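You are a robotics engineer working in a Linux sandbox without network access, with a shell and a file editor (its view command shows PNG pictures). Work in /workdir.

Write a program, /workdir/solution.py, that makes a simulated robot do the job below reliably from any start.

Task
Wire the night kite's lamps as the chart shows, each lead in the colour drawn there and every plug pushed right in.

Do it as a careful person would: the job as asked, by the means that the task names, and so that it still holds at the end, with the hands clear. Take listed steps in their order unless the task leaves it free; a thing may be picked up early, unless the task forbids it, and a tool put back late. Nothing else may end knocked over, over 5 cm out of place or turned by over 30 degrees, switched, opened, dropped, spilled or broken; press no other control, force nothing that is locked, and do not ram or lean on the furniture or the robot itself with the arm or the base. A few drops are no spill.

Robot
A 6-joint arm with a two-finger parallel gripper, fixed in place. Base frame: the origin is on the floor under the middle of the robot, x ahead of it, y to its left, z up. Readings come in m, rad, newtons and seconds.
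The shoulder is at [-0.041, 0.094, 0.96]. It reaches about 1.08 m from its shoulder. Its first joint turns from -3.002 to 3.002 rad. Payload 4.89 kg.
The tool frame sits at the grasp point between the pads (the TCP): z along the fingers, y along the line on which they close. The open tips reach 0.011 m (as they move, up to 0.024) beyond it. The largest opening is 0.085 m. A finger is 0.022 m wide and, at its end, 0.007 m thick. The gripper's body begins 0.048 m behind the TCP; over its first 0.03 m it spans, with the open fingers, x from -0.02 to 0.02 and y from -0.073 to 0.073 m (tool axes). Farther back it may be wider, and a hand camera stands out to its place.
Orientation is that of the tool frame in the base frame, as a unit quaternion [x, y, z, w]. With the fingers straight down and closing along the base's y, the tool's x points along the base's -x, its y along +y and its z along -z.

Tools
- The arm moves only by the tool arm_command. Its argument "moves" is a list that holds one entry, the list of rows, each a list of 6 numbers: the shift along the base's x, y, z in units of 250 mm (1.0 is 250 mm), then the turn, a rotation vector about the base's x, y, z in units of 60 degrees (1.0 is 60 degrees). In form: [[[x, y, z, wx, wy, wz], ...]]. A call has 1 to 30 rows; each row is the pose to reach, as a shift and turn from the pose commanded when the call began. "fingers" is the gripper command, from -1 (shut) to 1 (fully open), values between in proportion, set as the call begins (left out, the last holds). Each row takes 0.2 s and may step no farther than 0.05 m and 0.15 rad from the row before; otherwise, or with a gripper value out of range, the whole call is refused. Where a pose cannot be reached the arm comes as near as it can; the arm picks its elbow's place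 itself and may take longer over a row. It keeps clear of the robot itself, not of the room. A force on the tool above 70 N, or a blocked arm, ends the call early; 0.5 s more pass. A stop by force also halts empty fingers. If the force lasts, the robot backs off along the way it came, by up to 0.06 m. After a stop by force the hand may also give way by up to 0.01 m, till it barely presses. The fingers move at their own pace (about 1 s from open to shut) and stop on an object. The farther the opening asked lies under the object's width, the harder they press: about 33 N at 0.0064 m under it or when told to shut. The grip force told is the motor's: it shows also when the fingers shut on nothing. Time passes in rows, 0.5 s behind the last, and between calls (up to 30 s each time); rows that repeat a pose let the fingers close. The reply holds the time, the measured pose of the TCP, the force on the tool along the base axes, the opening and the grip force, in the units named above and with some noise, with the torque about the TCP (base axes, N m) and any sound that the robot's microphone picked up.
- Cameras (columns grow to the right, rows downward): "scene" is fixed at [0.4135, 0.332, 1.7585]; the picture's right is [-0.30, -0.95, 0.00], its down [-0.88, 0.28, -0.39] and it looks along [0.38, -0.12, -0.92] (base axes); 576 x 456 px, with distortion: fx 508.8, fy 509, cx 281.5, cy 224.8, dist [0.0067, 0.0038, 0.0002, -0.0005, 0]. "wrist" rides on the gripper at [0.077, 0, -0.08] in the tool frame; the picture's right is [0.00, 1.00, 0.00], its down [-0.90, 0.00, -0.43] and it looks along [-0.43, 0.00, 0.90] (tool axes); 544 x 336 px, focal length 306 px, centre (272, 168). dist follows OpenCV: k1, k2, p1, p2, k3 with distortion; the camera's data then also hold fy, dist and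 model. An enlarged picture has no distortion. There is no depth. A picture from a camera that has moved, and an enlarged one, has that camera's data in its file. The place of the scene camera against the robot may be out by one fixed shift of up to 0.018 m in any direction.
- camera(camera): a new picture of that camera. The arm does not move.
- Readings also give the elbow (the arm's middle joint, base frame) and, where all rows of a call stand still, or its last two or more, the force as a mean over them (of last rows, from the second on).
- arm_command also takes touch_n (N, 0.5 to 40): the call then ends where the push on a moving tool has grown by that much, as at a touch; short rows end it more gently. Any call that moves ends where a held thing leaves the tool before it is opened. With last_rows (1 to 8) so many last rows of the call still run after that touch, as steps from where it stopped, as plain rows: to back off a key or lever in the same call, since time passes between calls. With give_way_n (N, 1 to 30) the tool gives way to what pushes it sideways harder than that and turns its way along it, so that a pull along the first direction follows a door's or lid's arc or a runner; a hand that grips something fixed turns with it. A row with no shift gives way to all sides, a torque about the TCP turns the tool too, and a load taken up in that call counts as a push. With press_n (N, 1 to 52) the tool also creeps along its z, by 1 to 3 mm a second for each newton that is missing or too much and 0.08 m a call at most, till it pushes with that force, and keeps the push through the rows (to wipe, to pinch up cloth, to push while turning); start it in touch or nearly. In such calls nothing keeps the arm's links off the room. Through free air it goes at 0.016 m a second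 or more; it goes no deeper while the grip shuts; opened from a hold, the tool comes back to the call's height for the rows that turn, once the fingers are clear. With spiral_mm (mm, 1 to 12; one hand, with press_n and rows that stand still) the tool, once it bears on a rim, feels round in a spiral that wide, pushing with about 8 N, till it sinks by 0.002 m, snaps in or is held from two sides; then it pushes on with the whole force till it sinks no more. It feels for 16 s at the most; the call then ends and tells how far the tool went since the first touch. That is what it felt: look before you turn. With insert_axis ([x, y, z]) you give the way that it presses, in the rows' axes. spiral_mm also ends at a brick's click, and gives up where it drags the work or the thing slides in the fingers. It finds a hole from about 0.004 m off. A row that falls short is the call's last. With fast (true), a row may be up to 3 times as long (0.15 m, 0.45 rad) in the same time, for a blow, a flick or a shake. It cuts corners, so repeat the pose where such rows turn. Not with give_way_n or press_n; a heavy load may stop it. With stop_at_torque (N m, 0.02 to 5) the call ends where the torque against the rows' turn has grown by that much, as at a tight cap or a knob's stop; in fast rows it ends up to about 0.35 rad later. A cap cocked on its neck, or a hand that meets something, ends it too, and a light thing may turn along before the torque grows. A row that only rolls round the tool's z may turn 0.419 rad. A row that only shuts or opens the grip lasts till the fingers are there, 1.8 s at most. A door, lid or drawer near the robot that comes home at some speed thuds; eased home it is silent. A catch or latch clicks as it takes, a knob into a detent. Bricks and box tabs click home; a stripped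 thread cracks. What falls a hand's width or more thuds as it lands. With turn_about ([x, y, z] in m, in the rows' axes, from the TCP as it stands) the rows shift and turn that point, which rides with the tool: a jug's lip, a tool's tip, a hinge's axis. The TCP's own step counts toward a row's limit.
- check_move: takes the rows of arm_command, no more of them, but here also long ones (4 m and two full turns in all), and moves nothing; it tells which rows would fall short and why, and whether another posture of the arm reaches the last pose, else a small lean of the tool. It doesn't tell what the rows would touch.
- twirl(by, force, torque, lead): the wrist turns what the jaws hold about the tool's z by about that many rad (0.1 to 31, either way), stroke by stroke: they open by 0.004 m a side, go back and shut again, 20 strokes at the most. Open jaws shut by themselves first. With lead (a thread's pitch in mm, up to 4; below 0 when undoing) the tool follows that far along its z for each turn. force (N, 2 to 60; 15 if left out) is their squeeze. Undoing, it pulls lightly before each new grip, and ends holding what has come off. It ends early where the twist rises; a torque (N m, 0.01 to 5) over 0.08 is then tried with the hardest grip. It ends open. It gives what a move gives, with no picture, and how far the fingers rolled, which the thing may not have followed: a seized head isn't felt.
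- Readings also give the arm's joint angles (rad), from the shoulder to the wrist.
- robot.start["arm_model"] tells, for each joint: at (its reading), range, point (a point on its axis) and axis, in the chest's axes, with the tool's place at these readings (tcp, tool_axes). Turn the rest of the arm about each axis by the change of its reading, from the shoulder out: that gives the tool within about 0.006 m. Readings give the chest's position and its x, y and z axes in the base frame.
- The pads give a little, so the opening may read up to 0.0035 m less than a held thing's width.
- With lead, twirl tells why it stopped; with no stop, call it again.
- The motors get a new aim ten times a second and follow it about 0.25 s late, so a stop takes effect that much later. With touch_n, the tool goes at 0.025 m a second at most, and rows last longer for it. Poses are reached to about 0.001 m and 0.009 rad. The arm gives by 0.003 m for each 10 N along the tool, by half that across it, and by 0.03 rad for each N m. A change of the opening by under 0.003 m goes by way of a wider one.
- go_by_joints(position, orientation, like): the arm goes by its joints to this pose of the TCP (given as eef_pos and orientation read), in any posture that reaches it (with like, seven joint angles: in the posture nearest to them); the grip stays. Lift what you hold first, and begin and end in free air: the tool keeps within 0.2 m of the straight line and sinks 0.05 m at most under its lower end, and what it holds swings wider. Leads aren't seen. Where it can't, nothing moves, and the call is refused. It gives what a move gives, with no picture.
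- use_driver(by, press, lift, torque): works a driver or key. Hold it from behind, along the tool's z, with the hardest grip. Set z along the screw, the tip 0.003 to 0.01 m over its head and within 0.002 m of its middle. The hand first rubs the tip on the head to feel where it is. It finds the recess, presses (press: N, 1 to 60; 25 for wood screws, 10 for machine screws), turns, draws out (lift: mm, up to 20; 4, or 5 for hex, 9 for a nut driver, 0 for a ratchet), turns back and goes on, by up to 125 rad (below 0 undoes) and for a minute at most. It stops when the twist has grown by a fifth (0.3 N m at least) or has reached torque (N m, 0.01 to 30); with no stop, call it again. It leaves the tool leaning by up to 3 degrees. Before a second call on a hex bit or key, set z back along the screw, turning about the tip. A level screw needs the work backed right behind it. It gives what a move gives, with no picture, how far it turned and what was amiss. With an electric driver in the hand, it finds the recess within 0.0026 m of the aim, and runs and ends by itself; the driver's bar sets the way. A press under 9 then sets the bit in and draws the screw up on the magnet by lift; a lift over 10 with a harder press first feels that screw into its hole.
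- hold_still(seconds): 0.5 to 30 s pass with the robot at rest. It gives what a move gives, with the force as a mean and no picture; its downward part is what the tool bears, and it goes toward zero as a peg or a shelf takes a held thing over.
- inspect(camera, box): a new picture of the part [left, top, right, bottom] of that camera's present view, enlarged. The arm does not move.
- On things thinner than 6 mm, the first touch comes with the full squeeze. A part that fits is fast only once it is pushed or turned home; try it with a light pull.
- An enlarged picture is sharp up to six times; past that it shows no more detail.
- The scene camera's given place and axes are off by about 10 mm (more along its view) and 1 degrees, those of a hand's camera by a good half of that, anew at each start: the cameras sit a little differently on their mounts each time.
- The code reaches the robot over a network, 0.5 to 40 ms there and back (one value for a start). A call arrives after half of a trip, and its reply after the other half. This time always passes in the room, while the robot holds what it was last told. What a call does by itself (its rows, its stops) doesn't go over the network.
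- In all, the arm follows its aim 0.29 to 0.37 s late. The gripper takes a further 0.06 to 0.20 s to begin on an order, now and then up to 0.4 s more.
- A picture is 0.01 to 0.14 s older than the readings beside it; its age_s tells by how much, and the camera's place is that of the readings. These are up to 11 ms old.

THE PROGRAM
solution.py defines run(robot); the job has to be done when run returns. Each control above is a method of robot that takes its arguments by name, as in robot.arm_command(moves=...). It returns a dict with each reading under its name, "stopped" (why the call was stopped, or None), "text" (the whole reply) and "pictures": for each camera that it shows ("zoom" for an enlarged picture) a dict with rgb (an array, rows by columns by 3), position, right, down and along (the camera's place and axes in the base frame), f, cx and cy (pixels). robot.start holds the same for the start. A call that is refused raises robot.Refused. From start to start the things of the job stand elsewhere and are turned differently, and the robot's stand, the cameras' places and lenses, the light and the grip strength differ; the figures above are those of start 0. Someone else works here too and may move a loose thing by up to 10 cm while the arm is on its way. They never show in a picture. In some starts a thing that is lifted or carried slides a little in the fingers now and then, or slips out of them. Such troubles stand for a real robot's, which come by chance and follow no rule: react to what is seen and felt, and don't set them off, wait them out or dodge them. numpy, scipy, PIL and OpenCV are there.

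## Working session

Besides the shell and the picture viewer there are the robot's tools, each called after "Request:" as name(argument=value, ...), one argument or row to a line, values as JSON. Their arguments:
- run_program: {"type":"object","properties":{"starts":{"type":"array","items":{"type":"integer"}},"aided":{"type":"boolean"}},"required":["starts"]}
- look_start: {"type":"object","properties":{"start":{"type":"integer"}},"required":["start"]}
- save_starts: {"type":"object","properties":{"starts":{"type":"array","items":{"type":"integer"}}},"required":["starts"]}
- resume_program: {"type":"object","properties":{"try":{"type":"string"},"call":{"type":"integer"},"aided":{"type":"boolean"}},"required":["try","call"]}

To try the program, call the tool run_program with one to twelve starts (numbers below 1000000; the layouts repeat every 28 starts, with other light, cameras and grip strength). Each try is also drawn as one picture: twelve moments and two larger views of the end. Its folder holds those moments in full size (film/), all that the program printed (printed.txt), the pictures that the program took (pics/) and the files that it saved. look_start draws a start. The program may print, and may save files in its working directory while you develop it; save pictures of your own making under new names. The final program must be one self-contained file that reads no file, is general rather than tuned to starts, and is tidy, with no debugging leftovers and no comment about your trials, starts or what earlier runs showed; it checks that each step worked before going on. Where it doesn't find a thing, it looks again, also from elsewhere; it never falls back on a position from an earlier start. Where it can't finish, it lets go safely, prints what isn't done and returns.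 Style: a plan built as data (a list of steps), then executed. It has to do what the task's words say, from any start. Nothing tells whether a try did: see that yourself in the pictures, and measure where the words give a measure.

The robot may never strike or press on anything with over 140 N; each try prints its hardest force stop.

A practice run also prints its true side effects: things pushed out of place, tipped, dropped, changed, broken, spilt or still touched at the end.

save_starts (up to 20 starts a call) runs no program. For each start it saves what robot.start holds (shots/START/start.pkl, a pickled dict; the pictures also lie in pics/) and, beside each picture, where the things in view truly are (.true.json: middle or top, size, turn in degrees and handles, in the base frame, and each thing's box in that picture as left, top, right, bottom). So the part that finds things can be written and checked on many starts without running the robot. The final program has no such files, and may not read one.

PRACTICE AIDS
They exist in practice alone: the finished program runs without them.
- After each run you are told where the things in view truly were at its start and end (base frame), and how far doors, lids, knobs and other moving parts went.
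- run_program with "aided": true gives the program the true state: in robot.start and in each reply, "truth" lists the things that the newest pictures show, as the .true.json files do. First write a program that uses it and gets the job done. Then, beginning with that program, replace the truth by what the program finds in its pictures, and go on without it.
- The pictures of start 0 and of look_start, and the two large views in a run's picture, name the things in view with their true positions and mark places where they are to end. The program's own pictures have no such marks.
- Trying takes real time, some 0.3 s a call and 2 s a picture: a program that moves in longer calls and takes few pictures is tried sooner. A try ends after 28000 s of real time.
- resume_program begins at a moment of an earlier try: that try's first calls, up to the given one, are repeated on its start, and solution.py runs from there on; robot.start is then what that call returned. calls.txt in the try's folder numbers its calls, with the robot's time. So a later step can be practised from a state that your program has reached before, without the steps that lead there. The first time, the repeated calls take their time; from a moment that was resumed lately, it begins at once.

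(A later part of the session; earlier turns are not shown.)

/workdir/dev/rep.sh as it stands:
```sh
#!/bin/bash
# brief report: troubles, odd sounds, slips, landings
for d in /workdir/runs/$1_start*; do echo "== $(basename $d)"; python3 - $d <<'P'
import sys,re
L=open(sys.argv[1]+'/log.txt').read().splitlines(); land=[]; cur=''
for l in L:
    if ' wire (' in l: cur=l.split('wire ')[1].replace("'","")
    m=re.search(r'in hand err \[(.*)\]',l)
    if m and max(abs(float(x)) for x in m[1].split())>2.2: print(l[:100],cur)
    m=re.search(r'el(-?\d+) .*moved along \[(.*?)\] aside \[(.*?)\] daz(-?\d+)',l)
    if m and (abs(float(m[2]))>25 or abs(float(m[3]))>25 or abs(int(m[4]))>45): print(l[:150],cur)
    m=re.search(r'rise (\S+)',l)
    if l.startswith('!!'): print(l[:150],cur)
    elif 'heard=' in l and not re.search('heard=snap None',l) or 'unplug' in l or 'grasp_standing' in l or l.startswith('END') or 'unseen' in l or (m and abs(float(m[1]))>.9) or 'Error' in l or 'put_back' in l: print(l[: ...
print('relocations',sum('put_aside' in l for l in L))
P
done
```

Request:
run_program(
  starts=[14,15,16,17,18,19,22,23,24,25,26,27],
  aided=true,
)

```text
start 14: the program ran to its end; ended at 823 s after 348 calls; force stops 0; side effects: none; picture: runs/022_start14/film.png
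truly, at the start (base frame, m): red lead middle [0.79, -0.112, 0.742]; red plug middle [0.764, -0.045, 0.746], turned 144.0 degrees; red plug middle [0.806, -0.042, 0.746], turned 95.0 degrees; yellow lead middle [0.786, 0.448, 0.743]; yellow plug middle [0.79, 0.396, 0.746], turned 168.0 degrees; yellow plug middle [0.831, 0.389, 0.746], turned 168.0 degrees; white lead middle [0.731, -0.212, 0.742]; white plug middle [0.669, -0.164, 0.746], turned -159.0 degrees; white plug middle [0.702, -0.139, 0.746], turned 77.0 degrees; white lead middle [0.873, 0.592, 0.742]; white plug middle [0.856, 0.515, 0.746], turned 42.0 degrees; white plug middle [0.898, 0.517, 0.746], turned 167.0 degrees; green lead middle [0.911, -0.126, 0.742]; green plug middle [0.892, -0.062, 0.746], turned 159.0 degrees; green plug middle [0.934, -0.063, 0.746], turned 23.0 degrees; green lead middle [0.783, 0.554, 0.742]
truly, at the end (base frame, m): red lead middle [0.752, 0.229, 0.805]; red plug middle [0.781, 0.228, 0.775], turned 18.0 degrees; red plug middle [0.701, 0.18, 0.775], turned -35.0 degrees; yellow lead middle [0.819, 0.181, 0.789]; yellow plug middle [0.869, 0.191, 0.775], turned -107.0 degrees; yellow plug middle [0.781, 0.132, 0.775], turned -59.0 degrees; white lead middle [0.761, 0.244, 0.784]; white plug middle [0.724, 0.254, 0.775], turned -34.0 degrees; white plug middle [0.781, 0.196, 0.775], turned 70.0 degrees; white lead middle [0.739, 0.173, 0.814]; white plug middle [0.724, 0.106, 0.775], turned -127.0 degrees; white plug middle [0.781, 0.164, 0.775], turned -103.0 degrees; green lead middle [0.737, 0.329, 0.814]; green plug middle [0.724, 0.306, 0.775], turned -20.0 degrees; green plug middle [0.695, 0.353, 0.776], turned -124.0 degrees; green lead middle [0.737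, 0.03, 0.815]
Trouble with the yellow lead from C to nose IN: the yellow lead's second plug can't be grasped
Trouble with the yellow lead from C to nose IN: the yellow lead's second plug can't be grasped
All leads are wired as the chart shows.

start 15: the program ran to its end; ended at 792 s after 331 calls; force stops 0; side effects: none; picture: runs/022_start15/film.png
truly, at the start (base frame, m): red lead middle [0.865, -0.094, 0.742]; red plug middle [0.808, -0.049, 0.746], turned 175.0 degrees; red plug middle [0.842, -0.025, 0.746], turned 125.0 degrees; yellow lead middle [0.62, 0.643, 0.743]; yellow plug middle [0.563, 0.591, 0.746], turned 148.0 degrees; yellow plug middle [0.6, 0.571, 0.746], turned 149.0 degrees; white lead middle [0.543, -0.119, 0.742]; white plug middle [0.568, -0.045, 0.746], turned 130.0 degrees; white plug middle [0.603, -0.068, 0.746], turned 6.0 degrees; white lead middle [0.816, 0.646, 0.742]; white plug middle [0.788, 0.572, 0.746], turned 35.0 degrees; white plug middle [0.83, 0.568, 0.746], turned 159.0 degrees; green lead middle [0.686, -0.123, 0.742]; green plug middle [0.679, -0.056, 0.746], turned 148.0 degrees; green plug middle [0.72, -0.065, 0.746], turned 12.0 degrees; green lead middle [0.664, 0.624, 0.744]
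truly, at the end (base frame, m): red lead middle [0.645, 0.328, 0.798]; red plug middle [0.681, 0.328, 0.775], turned 38.0 degrees; red plug middle [0.601, 0.28, 0.775], turned -39.0 degrees; yellow lead middle [0.707, 0.285, 0.818]; yellow plug middle [0.681, 0.232, 0.775], turned -123.0 degrees; yellow plug middle [0.769, 0.292, 0.775], turned 68.0 degrees; white lead middle [0.678, 0.345, 0.795]; white plug middle [0.681, 0.296, 0.775], turned 69.0 degrees; white plug middle [0.624, 0.354, 0.775], turned -107.0 degrees; white lead middle [0.645, 0.266, 0.797]; white plug middle [0.624, 0.206, 0.775], turned 150.0 degrees; white plug middle [0.681, 0.264, 0.775], turned -107.0 degrees; green lead middle [0.634, 0.427, 0.822]; green plug middle [0.624, 0.406, 0.775], turned -21.0 degrees; green plug middle [0.595, 0.453, 0.775], turned -101.0 degrees; green lead middle [0.595, 0.136, 0.824]
All leads are wired as the chart shows.

start 16: the program ran to its end; ended at 766 s after 320 calls; force stops 0; side effects: none; picture: runs/022_start16/film.png
truly, at the start (base frame, m): red lead middle [0.862, 0.035, 0.742]; red plug middle [0.808, 0.083, 0.746], turned 172.0 degrees; red plug middle [0.844, 0.105, 0.746], turned 122.0 degrees; yellow lead middle [0.667, 0.574, 0.742]; yellow plug middle [0.621, 0.514, 0.746], turned -6.0 degrees; yellow plug middle [0.66, 0.497, 0.746], turned 140.0 degrees; white lead middle [0.629, -0.134, 0.742]; white plug middle [0.568, -0.084, 0.746], turned -164.0 degrees; white plug middle [0.603, -0.06, 0.747], turned -96.0 degrees; white lead middle [0.804, 0.677, 0.742]; white plug middle [0.788, 0.6, 0.746], turned 43.0 degrees; white plug middle [0.83, 0.602, 0.746], turned 168.0 degrees; green lead middle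 [0.609, -0.051, 0.742]; green plug middle [0.606, 0.016, 0.746], turned 134.0 degrees; green plug middle [0.646, 0.005, 0.746], turned 34.0 degrees; green lead middle [0.726, 0.587, 0.742]
truly, at the end (base frame, m): red lead middle [0.645, 0.329, 0.81]; red plug middle [0.681, 0.328, 0.775], turned 19.0 degrees; red plug middle [0.601, 0.28, 0.775], turned -36.0 degrees; yellow lead middle [0.736, 0.248, 0.789]; yellow plug middle [0.769, 0.291, 0.775], turned 81.0 degrees; yellow plug middle [0.681, 0.232, 0.775], turned -60.0 degrees; white lead middle [0.646, 0.325, 0.787]; white plug middle [0.624, 0.353, 0.776], turned -91.0 degrees; white plug middle [0.681, 0.296, 0.775], turned 70.0 degrees; white lead middle [0.643, 0.272, 0.814]; white plug middle [0.624, 0.206, 0.775], turned -148.0 degrees; white plug middle [0.681, 0.264, 0.775], turned -105.0 degrees; green lead middle [0.637, 0.426, 0.818]; green plug middle [0.624, 0.406, 0.775], turned -20.0 degrees; green plug middle [0.595, 0.452, 0.775], turned -87.0 degrees; green lead middle [0.634, 0.134, 0.825]
All leads are wired as the chart shows.

start 17: the program ran to its end; ended at 669 s after 287 calls; force stops 0; side effects: none; picture: runs/022_start17/film.png
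truly, at the start (base frame, m): red lead middle [0.801, -0.107, 0.742]; red plug middle [0.772, -0.041, 0.746], turned 146.0 degrees; red plug middle [0.814, -0.036, 0.746], turned 97.0 degrees; yellow lead middle [0.542, 0.604, 0.742]; yellow plug middle [0.543, 0.528, 0.746], turned 32.0 degrees; yellow plug middle [0.583, 0.54, 0.746], turned 178.0 degrees; white lead middle [0.644, -0.012, 0.742]; white plug middle [0.67, 0.051, 0.746], turned 150.0 degrees; white plug middle [0.71, 0.037, 0.746], turned -10.0 degrees; white lead middle [0.802, 0.642, 0.742]; white plug middle [0.806, 0.563, 0.746], turned 58.0 degrees; white plug middle [0.846, 0.577, 0.746], turned -177.0 degrees; green lead middle [0.636, -0.083, 0.742]; green plug middle [0.643, -0.016, 0.747], turned -165.0 degrees; green plug middle [0.681, -0.033, 0.746], turned 16.0 degrees; green lead middle [0.74, 0.579, 0.742]
truly, at the end (base frame, m): red lead middle [0.642, 0.329, 0.8]; red plug middle [0.681, 0.328, 0.775], turned 50.0 degrees; red plug middle [0.6, 0.28, 0.776], turned -30.0 degrees; yellow lead middle [0.736, 0.247, 0.789]; yellow plug middle [0.769, 0.291, 0.775], turned 86.0 degrees; yellow plug middle [0.681, 0.232, 0.775], turned -47.0 degrees; white lead middle [0.658, 0.269, 0.826]; white plug middle [0.681, 0.264, 0.775], turned 66.0 degrees; white plug middle [0.624, 0.206, 0.775], turned 45.0 degrees; white lead middle [0.666, 0.346, 0.79]; white plug middle [0.681, 0.296, 0.775], turned -116.0 degrees; white plug middle [0.624, 0.354, 0.775], turned 155.0 degrees; green lead middle [0.633, 0.132, 0.828]; green plug middle [0.595, 0.108, 0.775], turned 79.0 degrees; green plug middle [0.624, 0.154, 0.775], turned 15.0 degrees; green lead middle [0.628, 0.43, 0.827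]
All leads are wired as the chart shows.

start 18: the program ran to its end; ended at 767 s after 330 calls; force stops 0; side effects: none; picture: runs/022_start18/film.png
truly, at the start (base frame, m): red lead middle [0.713, -0.041, 0.742]; red plug middle [0.697, 0.029, 0.746], turned 136.0 degrees; red plug middle [0.739, 0.026, 0.746], turned 86.0 degrees; yellow lead middle [0.614, 0.521, 0.742]; yellow plug middle [0.618, 0.451, 0.746], turned 15.0 degrees; yellow plug middle [0.66, 0.457, 0.746], turned 83.0 degrees; white lead middle [0.488, -0.13, 0.742]; white plug middle [0.479, -0.052, 0.746], turned 156.0 degrees; white plug middle [0.52, -0.058, 0.746], turned 32.0 degrees; white lead middle [0.824, 0.597, 0.742]; white plug middle [0.805, 0.52, 0.746], turned 41.0 degrees; white plug middle [0.847, 0.521, 0.746], turned 166.0 degrees; green lead middle [0.609, -0.064, 0.742]; green plug middle [0.604, 0.003, 0.746], turned 146.0 degrees; green plug middle [0.645, -0.008, 0.746], turned 10.0 degrees; green lead middle [0.671, 0.612, 0.742]
truly, at the end (base frame, m): red lead middle [0.598, 0.279, 0.805]; red plug middle [0.631, 0.278, 0.775], turned 19.0 degrees; red plug middle [0.551, 0.23, 0.775], turned -9.0 degrees; yellow lead middle [0.693, 0.194, 0.795]; yellow plug middle [0.719, 0.241, 0.775], turned 92.0 degrees; yellow plug middle [0.631, 0.182, 0.775], turned -57.0 degrees; white lead middle [0.614, 0.297, 0.789]; white plug middle [0.574, 0.304, 0.775], turned -19.0 degrees; white plug middle [0.631, 0.246, 0.775], turned 69.0 degrees; white lead middle [0.578, 0.198, 0.813]; white plug middle [0.574, 0.156, 0.775], turned 36.0 degrees; white plug middle [0.631, 0.214, 0.775], turned -127.0 degrees; green lead middle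 [0.588, 0.382, 0.813]; green plug middle [0.575, 0.356, 0.776], turned -5.0 degrees; green plug middle [0.545, 0.403, 0.775], turned -115.0 degrees; green lead middle [0.545, 0.086, 0.829]
Trouble with the white lead from B to right IN: there is no free way for the hand
Trouble with putting things down: there is no free way for the hand
All leads are wired as the chart shows.

start 19: the program ran to its end; ended at 787 s after 327 calls; force stops 0; side effects: none; picture: runs/022_start19/film.png
truly, at the start (base frame, m): red lead middle [0.834, -0.027, 0.742]; red plug middle [0.851, 0.042, 0.746], turned 109.0 degrees; red plug middle [0.887, 0.021, 0.746], turned 59.0 degrees; yellow lead middle [0.622, 0.627, 0.742]; yellow plug middle [0.641, 0.553, 0.746], turned 46.0 degrees; yellow plug middle [0.677, 0.575, 0.746], turned -168.0 degrees; white lead middle [0.746, 0.007, 0.742]; white plug middle [0.687, 0.061, 0.746], turned -163.0 degrees; white plug middle [0.723, 0.083, 0.746], turned 73.0 degrees; white lead middle [0.846, 0.571, 0.742]; white plug middle [0.788, 0.517, 0.746], turned 8.0 degrees; white plug middle [0.824, 0.495, 0.746], turned 133.0 degrees; green lead middle [0.603, -0.081, 0.742]; green plug middle [0.601, -0.015, 0.746], turned 143.0 degrees; green plug middle [0.641, -0.027, 0.746], turned 7.0 degrees; green lead middle [0.78, 0.674, 0.742]
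truly, at the end (base frame, m): red lead middle [0.694, 0.328, 0.8]; red plug middle [0.731, 0.328, 0.775], turned 49.0 degrees; red plug middle [0.65, 0.28, 0.775], turned -32.0 degrees; yellow lead middle [0.788, 0.247, 0.791]; yellow plug middle [0.819, 0.292, 0.775], turned 93.0 degrees; yellow plug middle [0.731, 0.232, 0.775], turned -51.0 degrees; white lead middle [0.711, 0.344, 0.785]; white plug middle [0.674, 0.354, 0.775], turned -42.0 degrees; white plug middle [0.731, 0.296, 0.775], turned 67.0 degrees; white lead middle [0.734, 0.241, 0.795]; white plug middle [0.731, 0.264, 0.775], turned -103.0 degrees; white plug middle [0.674, 0.206, 0.775], turned -76.0 degrees; green lead middle [0.687, 0.429, 0.814]; green plug middle [0.674, 0.406, 0.775], turned -13.0 degrees; green plug middle [0.645, 0.452, 0.775], turned -114.0 degrees; green lead middle [0.652, 0.144, 0.8]
All leads are wired as the chart shows.

start 22: the program ran to its end; ended at 724 s after 313 calls; force stops 0; side effects: none; picture: runs/022_start22/film.png
truly, at the start (base frame, m): red lead middle [0.639, -0.011, 0.742]; red plug middle [0.663, 0.056, 0.746], turned 102.0 degrees; red plug middle [0.697, 0.031, 0.746], turned 50.0 degrees; yellow lead middle [0.554, 0.589, 0.742]; yellow plug middle [0.502, 0.533, 0.746], turned -12.0 degrees; yellow plug middle [0.539, 0.515, 0.746], turned 134.0 degrees; white lead middle [0.542, -0.089, 0.742]; white plug middle [0.498, -0.024, 0.746], turned -177.0 degrees; white plug middle [0.538, -0.011, 0.746], turned 56.0 degrees; white lead middle [0.798, 0.66, 0.742]; white plug middle [0.745, 0.602, 0.746], turned 13.0 degrees; white plug middle [0.783, 0.583, 0.746], turned 138.0 degrees; green lead middle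 [0.581, 0.009, 0.742]; green plug middle [0.576, 0.076, 0.746], turned 145.0 degrees; green plug middle [0.617, 0.065, 0.746], turned 11.0 degrees; green lead middle [0.668, 0.538, 0.742]
truly, at the end (base frame, m): red lead middle [0.553, 0.295, 0.808]; red plug middle [0.501, 0.28, 0.775], turned -18.0 degrees; red plug middle [0.581, 0.328, 0.775], turned 50.0 degrees; yellow lead middle [0.631, 0.25, 0.788]; yellow plug middle [0.669, 0.291, 0.775], turned 61.0 degrees; yellow plug middle [0.581, 0.232, 0.775], turned -54.0 degrees; white lead middle [0.574, 0.339, 0.786]; white plug middle [0.581, 0.296, 0.775], turned 69.0 degrees; white plug middle [0.524, 0.354, 0.775], turned -108.0 degrees; white lead middle [0.543, 0.271, 0.819]; white plug middle [0.524, 0.206, 0.775], turned -161.0 degrees; white plug middle [0.581, 0.265, 0.776], turned -105.0 degrees; green lead middle [0.537, 0.429, 0.813]; green plug middle [0.524, 0.406, 0.775], turned -21.0 degrees; green plug middle [0.495, 0.452, 0.775], turned -122.0 degrees; green lead middle [0.535, 0.131, 0.823]
Trouble with the white lead from B to right IN: there is no free way for the hand
Trouble with putting things down: there is no free way for the hand
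All leads are wired as the chart shows.

start 23: the program ran to its end; ended at 784 s after 333 calls; force stops 0; side effects: none; picture: runs/022_start23/film.png
truly, at the start (base frame, m): red lead middle [0.715, -0.006, 0.742]; red plug middle [0.69, 0.062, 0.746], turned 143.0 degrees; red plug middle [0.732, 0.064, 0.746], turned 93.0 degrees; yellow lead middle [0.561, 0.628, 0.742]; yellow plug middle [0.506, 0.574, 0.746], turned -15.0 degrees; yellow plug middle [0.543, 0.554, 0.746], turned 131.0 degrees; white lead middle [0.505, -0.08, 0.742]; white plug middle [0.48, -0.005, 0.746], turned 168.0 degrees; white plug middle [0.522, -0.003, 0.746], turned 44.0 degrees; white lead middle [0.78, 0.617, 0.742]; white plug middle [0.749, 0.545, 0.747], turned -78.0 degrees; white plug middle [0.79, 0.538, 0.746], turned 153.0 degrees; green lead middle [0.637, 0.001, 0.742]; green plug middle [0.593, 0.051, 0.746], turned -176.0 degrees; green plug middle [0.631, 0.068, 0.746], turned 48.0 degrees; green lead middle [0.752, 0.536, 0.742]
truly, at the end (base frame, m): red lead middle [0.591, 0.33, 0.806]; red plug middle [0.631, 0.328, 0.775], turned 51.0 degrees; red plug middle [0.55, 0.28, 0.776], turned -31.0 degrees; yellow lead middle [0.684, 0.25, 0.789]; yellow plug middle [0.719, 0.291, 0.775], turned 86.0 degrees; yellow plug middle [0.631, 0.233, 0.777], turned -50.0 degrees; white lead middle [0.632, 0.333, 0.822]; white plug middle [0.574, 0.354, 0.775], turned -18.0 degrees; white plug middle [0.631, 0.296, 0.775], turned 69.0 degrees; white lead middle [0.63, 0.243, 0.79]; white plug middle [0.631, 0.263, 0.776], turned -114.0 degrees; white plug middle [0.574, 0.206, 0.775], turned -78.0 degrees; green lead middle [0.555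, 0.427, 0.834]; green plug middle [0.545, 0.452, 0.775], turned 90.0 degrees; green plug middle [0.574, 0.406, 0.775], turned -22.0 degrees; green lead middle [0.585, 0.132, 0.824]
Trouble with the white lead from A to left IN: the white plug is not as it was seen before
Trouble with the white lead from B to right IN: there is no free way for the hand
Trouble with putting things down: there is no free way for the hand
All leads are wired as the chart shows.

start 24: the program ran to its end; ended at 754 s after 311 calls; force stops 0; side effects: none; picture: runs/022_start24/film.png
truly, at the start (base frame, m): red lead middle [0.816, -0.074, 0.742]; red plug middle [0.828, -0.003, 0.746], turned 114.0 degrees; red plug middle [0.865, -0.022, 0.746], turned 64.0 degrees; yellow lead middle [0.535, 0.678, 0.742]; yellow plug middle [0.507, 0.607, 0.746], turned 9.0 degrees; yellow plug middle [0.548, 0.603, 0.746], turned 155.0 degrees; white lead middle [0.556, -0.116, 0.742]; white plug middle [0.527, -0.042, 0.746], turned 171.0 degrees; white plug middle [0.569, -0.038, 0.746], turned 47.0 degrees; white lead middle [0.76, 0.713, 0.742]; white plug middle [0.711, 0.651, 0.746], turned -14.0 degrees; white plug middle [0.749, 0.635, 0.746], turned 143.0 degrees; green lead middle [0.747, 0.042, 0.742]; green plug middle [0.693, 0.08, 0.746], turned -163.0 degrees; green plug middle [0.726, 0.105, 0.746], turned 61.0 degrees; green lead middle [0.691, 0.611, 0.742]
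truly, at the end (base frame, m): red lead middle [0.593, 0.328, 0.8]; red plug middle [0.631, 0.328, 0.775], turned 50.0 degrees; red plug middle [0.55, 0.28, 0.776], turned -30.0 degrees; yellow lead middle [0.686, 0.249, 0.789]; yellow plug middle [0.719, 0.291, 0.775], turned 84.0 degrees; yellow plug middle [0.631, 0.232, 0.775], turned -50.0 degrees; white lead middle [0.609, 0.343, 0.785]; white plug middle [0.574, 0.354, 0.775], turned -46.0 degrees; white plug middle [0.631, 0.296, 0.775], turned 69.0 degrees; white lead middle [0.593, 0.272, 0.812]; white plug middle [0.574, 0.206, 0.775], turned -137.0 degrees; white plug middle [0.631, 0.264, 0.775], turned -109.0 degrees; green lead middle [0.587, 0.431, 0.813]; green plug middle [0.574, 0.406, 0.775], turned -10.0 degrees; green plug middle [0.545, 0.453, 0.775], turned -116.0 degrees; green lead middle [0.586, 0.131, 0.813]
All leads are wired as the chart shows.

start 25: the program ran to its end; ended at 683 s after 303 calls; force stops 0; side effects: none; picture: runs/022_start25/film.png
truly, at the start (base frame, m): red lead middle [0.918, -0.107, 0.742]; red plug middle [0.87, -0.054, 0.746], turned 165.0 degrees; red plug middle [0.908, -0.036, 0.746], turned 115.0 degrees; yellow lead middle [0.631, 0.596, 0.742]; yellow plug middle [0.595, 0.541, 0.746], turned -27.0 degrees; yellow plug middle [0.629, 0.517, 0.746], turned 134.0 degrees; white lead middle [0.613, -0.111, 0.742]; white plug middle [0.556, -0.056, 0.746], turned -165.0 degrees; white plug middle [0.593, -0.035, 0.746], turned 71.0 degrees; white lead middle [0.732, 0.585, 0.742]; white plug middle [0.75, 0.508, 0.746], turned 43.0 degrees; white plug middle [0.786, 0.529, 0.746], turned -157.0 degrees; green lead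 middle [0.754, -0.036, 0.742]; green plug middle [0.744, 0.03, 0.746], turned 151.0 degrees; green plug middle [0.785, 0.023, 0.746], turned 15.0 degrees; green lead middle [0.652, 0.685, 0.742]
truly, at the end (base frame, m): red lead middle [0.642, 0.33, 0.803]; red plug middle [0.681, 0.328, 0.775], turned 56.0 degrees; red plug middle [0.601, 0.28, 0.775], turned -39.0 degrees; yellow lead middle [0.717, 0.263, 0.837]; yellow plug middle [0.681, 0.232, 0.775], turned -38.0 degrees; yellow plug middle [0.769, 0.291, 0.775], turned 120.0 degrees; white lead middle [0.634, 0.302, 0.813]; white plug middle [0.624, 0.354, 0.775], turned -68.0 degrees; white plug middle [0.681, 0.296, 0.775], turned 70.0 degrees; white lead middle [0.65, 0.27, 0.816]; white plug middle [0.681, 0.264, 0.775], turned -109.0 degrees; white plug middle [0.624, 0.206, 0.775], turned -105.0 degrees; green lead middle [0.636, 0.426, 0.82]; green plug middle [0.624, 0.406, 0.775], turned -20.0 degrees; green plug middle [0.595, 0.451, 0.775], turned -95.0 degrees; green lead middle [0.634, 0.133, 0.825]
All leads are wired as the chart shows.

start 26: the program ran to its end; ended at 737 s after 327 calls; force stops 0; side effects: none; picture: runs/022_start26/film.png
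truly, at the start (base frame, m): red lead middle [0.874, -0.146, 0.742]; red plug middle [0.819, -0.1, 0.746], turned 173.0 degrees; red plug middle [0.854, -0.077, 0.746], turned 123.0 degrees; yellow lead middle [0.742, 0.462, 0.742]; yellow plug middle [0.716, 0.39, 0.746], turned 11.0 degrees; yellow plug middle [0.758, 0.388, 0.746], turned 157.0 degrees; white lead middle [0.623, -0.211, 0.742]; white plug middle [0.616, -0.132, 0.746], turned 155.0 degrees; white plug middle [0.657, -0.14, 0.746], turned 31.0 degrees; white lead middle [0.889, 0.488, 0.742]; white plug middle [0.847, 0.421, 0.746], turned 23.0 degrees; white plug middle [0.887, 0.409, 0.746], turned 148.0 degrees; green lead middle [0.732, -0.166, 0.742]; green plug middle [0.723, -0.1, 0.746], turned 150.0 degrees; green plug middle [0.764, -0.107, 0.746], turned 14.0 degrees; green lead middle [0.66, 0.521, 0.742]
truly, at the end (base frame, m): red lead middle [0.699, 0.227, 0.814]; red plug middle [0.731, 0.228, 0.775], turned 6.0 degrees; red plug middle [0.651, 0.18, 0.775], turned -33.0 degrees; yellow lead middle [0.785, 0.15, 0.789]; yellow plug middle [0.819, 0.192, 0.776], turned 87.0 degrees; yellow plug middle [0.731, 0.132, 0.775], turned -36.0 degrees; white lead middle [0.731, 0.231, 0.824]; white plug middle [0.674, 0.254, 0.775], turned -28.0 degrees; white plug middle [0.731, 0.196, 0.775], turned 69.0 degrees; white lead middle [0.704, 0.171, 0.812]; white plug middle [0.731, 0.164, 0.775], turned -91.0 degrees; white plug middle [0.674, 0.106, 0.775], turned -106.0 degrees; green lead middle [0.686, 0.33, 0.815]; green plug middle [0.674, 0.306, 0.775], turned -23.0 degrees; green plug middle [0.645, 0.353, 0.776], turned -124.0 degrees; green lead middle [0.686, 0.032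, 0.817]
Trouble with the white lead from A to left IN: the white lead's second plug can't be grasped
All leads are wired as the chart shows.

start 27: the program ran to its end; ended at 832 s after 351 calls; force stops 0; side effects: none; picture: runs/022_start27/film.png
truly, at the start (base frame, m): red lead middle [0.703, -0.083, 0.742]; red plug middle [0.679, -0.014, 0.746], turned 160.0 degrees; red plug middle [0.72, -0.016, 0.746], turned 33.0 degrees; yellow lead middle [0.498, 0.638, 0.742]; yellow plug middle [0.527, 0.567, 0.746], turned 53.0 degrees; yellow plug middle [0.56, 0.593, 0.746], turned -161.0 degrees; white lead middle [0.57, -0.095, 0.742]; white plug middle [0.551, -0.018, 0.746], turned 163.0 degrees; white plug middle [0.593, -0.019, 0.746], turned 39.0 degrees; white lead middle [0.86, 0.577, 0.742]; white plug middle [0.798, 0.529, 0.746], turned 3.0 degrees; white plug middle [0.831, 0.504, 0.746], turned 128.0 degrees; green lead middle [0.643, -0.155, 0.742]; green plug middle [0.635, -0.089, 0.746], turned 150.0 degrees; green plug middle [0.676, -0.097, 0.746], turned -4.0 degrees; green lead middle [0.611, 0.6, 0.742]
truly, at the end (base frame, m): red lead middle [0.585, 0.277, 0.788]; red plug middle [0.631, 0.278, 0.775], turned 50.0 degrees; red plug middle [0.551, 0.23, 0.775], turned -26.0 degrees; yellow lead middle [0.686, 0.198, 0.789]; yellow plug middle [0.719, 0.241, 0.775], turned 89.0 degrees; yellow plug middle [0.631, 0.183, 0.775], turned -39.0 degrees; white lead middle [0.58, 0.282, 0.797]; white plug middle [0.574, 0.305, 0.776], turned -170.0 degrees; white plug middle [0.631, 0.246, 0.775], turned 70.0 degrees; white lead middle [0.602, 0.214, 0.81]; white plug middle [0.632, 0.215, 0.776], turned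 -98.0 degrees; white plug middle [0.574, 0.156, 0.775], turned -153.0 degrees; green lead middle [0.585, 0.081, 0.823]; green plug middle [0.545, 0.058, 0.775], turned 88.0 degrees; green plug middle [0.574, 0.104, 0.775], turned 19.0 degrees; green lead middle [0.55, 0.376, 0.831]
Trouble with the white lead from A to left IN: the plug did not go into left IN
All leads are wired as the chart shows.
```

```bash
cd /workdir; ls; wc -l parts/*; dev/rep.sh 022 | head -150
```

```text
__pycache__
dev
parts
parts_old
pics
runs
shots
solution.py
start0
v
  181 parts/10_geometry.py
   50 parts/15_hand.py
   99 parts/20_kite.py
  171 parts/30_plugs.py
   69 parts/35_chart.py
  180 parts/40_world.py
  334 parts/45_planning.py
   60 parts/50_arm.py
  135 parts/55_eyes.py
  450 parts/60_worker.py
   64 parts/70_plan.py
 1793 total
== 022_start14
   #182 in hand err [-1.0 0.2 3.5] (yellow, C, nose IN)
      #183 heard=None row 9: touch F=[0.2, -0.6, 1.9] w=0.0127 
      #184 heard=snap stopped in row 3: it sank and bears again, or is held from two sides; the commanded pose i F=[-0.4, -1.2, 2.8] w=0.0127 [0.0006, 0.0005, -0.0085]
   #191 look_closely -> yellow [111.3 -143.4 6.5] az-138 el0 m0.88 err [0.4 -0.1 -0.5] moved along [-28.6] aside [23.3] daz-48 (yellow, C, nose IN)
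!! #191 plug_second_end: the yellow lead's second plug can't be grasped (yellow, C, nose IN)
!! #204 plug_second_end: the yellow lead's second plug can't be grasped (yellow, C, nose IN)
#208 t482 r584 unplug nose IN
#208 t482 r584 grasp_standing ('nose IN',)
      #214 heard=pop None F=[-1.0, -0.5, -0.1] w=0.0129 
   #227 look_closely -> yellow [80.5 168.9 6.5] az40 el0 m0.91 err [-0.3 0.2 -0.5] moved along [-25.1] aside [7.4] daz-50 (yellow, C, nose IN)
   #267 look_closely -> green [37.4 198.2 6.5] az75 el-0 m0.89 err [0.7 0.5 -0.4] moved along [-32.2] aside [-15.8] daz30 (green, left OUT, left tip IN)
   #309 look_closely -> green [44.9 -194.7 6.5] az-68 el-0 m0.88 err ? moved along [-27.3] aside [7.5] daz-30 (green, right OUT, right tip IN)
END real 1187 in calls 691 sim 822.7 plugged 12 troubles 2
relocations 1
== 022_start15
   #253 look_closely -> green [37.2 201.8 11.0] az83 el-25 m0.93 err [0.0 -0.1 -0.6] moved along [-29.8] aside [-13.0] daz38 (green, left OUT, left tip IN)
   #296 look_closely -> green [53.7 -158.0 10.7] az-64 el-28 m0.91 err ? moved along [-38.1] aside [27.7] daz-34 (green, right OUT, right tip IN)
   #328 look_at_seat -> right OUT rise -1.0 err ?
   #329 look_at_seat -> right tip IN rise -1.0 err ?
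END real 1173 in calls 679 sim 792.4 plugged 12 troubles 0
relocations 2
== 022_start16
   #84 look_closely -> white [160.3 155.2 12.7] az24 el-25 m0.89 err [0.2 -0.0 0.4] moved along [10.0] aside [-42.5] daz-29 (white, A, left IN)
   #182 in hand err [-0.8 -0.3 3.0] (yellow, C, nose IN)
END real 1136 in calls 613 sim 765.6 plugged 12 troubles 0
relocations 1
== 022_start17
   #76 in hand err [-0.1 -0.3 3.6] (white, A, left IN)
   #92 in hand err [-0.1 0.3 4.1] (white, A, left IN)
   #125 look_closely -> white [132.4 134.0 6.5] az77 el0 m0.86 err [0.3 0.8 -0.9] moved along [-1.7] aside [38.3] daz40 (white, B, right IN)
   #208 look_closely -> green [-7.6 186.5 6.5] az85 el-0 m0.89 err ? moved along [-72.9] aside [-12.5] daz25 (green, left OUT, left tip IN)
   #242 in hand err [0.4 -1.0 2.4] (green, right OUT, right tip IN)
END real 991 in calls 578 sim 668.5 plugged 12 troubles 0
relocations 0
== 022_start18
   #84 look_closely -> white [172.9 112.6 6.5] az12 el-0 m0.86 err [-0.2 -0.1 -0.7] moved along [-2.0] aside [-28.6] daz-25 (white, A, left IN)
   #92 in hand err [-0.1 -0.3 3.5] (white, A, left IN)
!! #112 travel: there is no free way for the hand (white, B, right IN)
!! #113 travel: there is no free way for the hand (white, B, right IN)
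      #115 heard=thud None F=[-0.8, 0.5, 0.0] w=0.0214 
   #144 look_closely -> white [140.2 126.5 6.5] az18 el-0 m0.85 err [0.1 -0.2 -0.7] moved along [-0.0] aside [27.7] daz-20 (white, B, right IN)
   #188 look_closely -> yellow [0.7 -153.0 8.6] az-146 el-11 m0.90 err [-0.4 0.2 -0.6] moved along [-19.0] aside [-87.4] daz-56 (yellow, C, nose IN)
      #197 heard=None row 8: touch F=[2.5, -0.1, -1.1] w=0.0131 
      #198 heard=snap stopped in row 3: it sank and bears again, or is held from two sides; the commanded pose i F=[1.9, -0.2, 0.6] w=0.0131 [0.0008, -0.0013, -0.0073]
END real 1165 in calls 614 sim 767.3 plugged 12 troubles 2
relocations 3
== 022_start19
   #93 in hand err [-0.6 -0.2 3.3] (white, A, left IN)
   #229 look_closely -> green [23.8 214.5 6.5] az84 el-0 m0.90 err [-0.1 0.8 -0.9] moved along [-30.5] aside [-9.8] daz32 (green, left OUT, left tip IN)
END real 1153 in calls 674 sim 787.3 plugged 12 troubles 0
relocations 2
== 022_start22
!! #117 travel: there is no free way for the hand (white, B, right IN)
!! #118 travel: there is no free way for the hand (white, B, right IN)
      #120 heard=thud None F=[0.2, -0.5, 1.1] w=0.0205 
   #230 look_closely -> green [13.0 215.2 6.5] az91 el-0 m0.90 err [-0.0 0.5 -0.7] moved along [-37.7] aside [-15.9] daz31 (green, left OUT, left tip IN)
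END real 1162 in calls 621 sim 723.6 plugged 12 troubles 2
relocations 2
== 022_start23
   #85 look_closely -> white [184.3 84.1 27.5] az-0 el-21 m0.76 err [-10.0 9.9 15.4] moved along [-10.1] aside [-57.5] daz-38 (white, A, left IN)
!! #87 pick: the white plug is not as it was seen before (white, A, left IN)
!! #131 travel: there is no free way for the hand (white, B, right IN)
!! #132 travel: there is no free way for the hand (white, B, right IN)
      #134 heard=thud None F=[0.0, 0.6, 0.2] w=0.0206 
   #173 in hand err [-0.3 0.5 3.0] (white, B, right IN)
   #198 in hand err [0.3 -0.3 3.9] (yellow, C, nose IN)
   #245 look_closely -> green [28.2 203.1 6.5] az76 el-0 m0.90 err [0.4 0.3 -0.7] moved along [-36.9] aside [-20.3] daz24 (green, left OUT, left tip IN)
   #254 in hand err [0.2 -1.0 3.3] (green, left OUT, left tip IN)
   #280 in hand err [-0.0 -0.3 4.5] (green, right OUT, right tip IN)
END real 1221 in calls 655 sim 783.8 plugged 12 troubles 3
relocations 2
== 022_start24
      #142 heard=None row 10 touch F=[-1.5, -1.7, -3.4] w=0.0129 
      #143 heard=snap stopped in row 3: it sank and bears again, or is held from two sides; the commanded pose i F=[0.8, 1.3, 1.1] w=0.0129 [-0.0007, -0.0012, -0.0061]
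   #184 in hand err [-1.0 -0.7 3.3] (yellow, C, nose IN)
      #185 heard=None row 8: touch F=[0.0, 0.5, -0.3] w=0.0127 
      #186 heard=snap stopped in row 3: it sank and bears again, or is held from two sides; the commanded pose i F=[-1.2, -1.6, 2.0] w=0.0127 [-0.0001, 0.0014, -0.0067]
   #232 look_closely -> green [-11.3 223.9 6.5] az103 el0 m0.90 err [0.2 -0.1 -0.6] moved along [-43.6] aside [-18.6] daz28 (green, left OUT, left tip IN)
   #274 look_closely -> green [45.5 -193.4 6.5] az-68 el0 m0.91 err ? moved along [-27.7] aside [9.2] daz-31 (green, right OUT, right tip IN)
END real 1084 in calls 627 sim 754.1 plugged 12 troubles 0
relocations 1
== 022_start25
   #44 look_closely -> red [3.3 192.7 8.0] az109 el-7 m0.91 err [-0.1 -0.3 -0.1] moved along [-25.3] aside [-3.2] daz19 (red, POWER, BATTERY)
   #226 look_closely -> green [19.2 222.0 11.7] az90 el-25 m0.91 err [-0.2 0.1 -0.4] moved along [-27.4] aside [-1.9] daz38 (green, left OUT, left tip IN)
END real 984 in calls 568 sim 683.0 plugged 12 troubles 0
relocations 1
== 022_start26
   #84 look_closely -> white [183.1 80.6 6.5] az177 el0 m0.59 err [0.8 -0.8 0.5] moved along [-7.1] aside [-35.3] daz147 (white, A, left IN)
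!! #84 plug_second_end: the white lead's second plug can't be grasped (white, A, left IN)
   #242 look_closely -> green [31.4 199.1 6.5] az75 el0 m0.90 err [-0.1 0.4 -0.5] moved along [-35.8] aside [-10.6] daz30 (green, left OUT, left tip IN)
   #257 look_at_seat -> left tip IN rise -1.2 err [-0.5 -0.8 -0.5]
   #284 look_closely -> green [37.3 -182.6 6.5] az-72 el-0 m0.82 err ? moved along [-40.7] aside [12.7] daz-35 (green, right OUT, right tip IN)
   #313 look_at_seat -> left IN rise -1.0 err [-0.3 0.2 0.5]
   #317 look_at_seat -> left tip IN rise 1.0 err [-0.5 -0.8 -0.5]
END real 1119 in calls 618 sim 737.1 plugged 12 troubles 1
relocations 1
== 022_start27
   #53 in hand err [-0.8 0.6 4.7] (red, POWER, BATTERY)
   #89 look_closely -> white [132.0 181.8 12.0] az34 el-24 m0.87 err [-0.2 0.0 0.2] moved along [11.6] aside [-31.1] daz-26 (white, A, left IN)
      #99 heard=None row 12 touch F=[1.2, 0.2, 1.6] w=0.0127 
      #100 heard=None None F=[-8.8, 1.2, 8.2] w=0.0127 [0.0009, 0.0003, -0.0034]
!! #100 push_home: the plug did not go into left IN (white, A, left IN)
#101 t244 r307 put_back 
   #171 in hand err [-0.8 -2.9 1.6] (white, B, right IN)
      #172 heard=None row 9: touch F=[0.2, 0.1, 1.3] w=0.0128 
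      #173 heard=snap stopped in row 3: it sank and bears again, or is held from two sides; the commanded pose i F=[-0.5, -0.2, -0.6] w=0.0128 [0.0007, -0.0005, -0.0101]
   #188 in hand err [-0.9 -0.5 3.9] (white, B, right IN)
   #261 look_closely -> green [47.0 194.0 6.5] az69 el-0 m0.90 err ? moved along [-28.3] aside [-25.3] daz24 (green, left OUT, left tip IN)
      #270 heard=None row 8: touch F=[0.0, 1.3, 1.4] w=0.0133 
      #271 heard=snap stopped in row 3: it sank and bears again, or is held from two sides; the commanded pose i F=[-0.5, -1.0, 2.4] w=0.0126 [-0.0013, -0.0004, -0.0101]
END real 1255 in calls 709 sim 831.6 plugged 12 troubles 1
relocations 1
```

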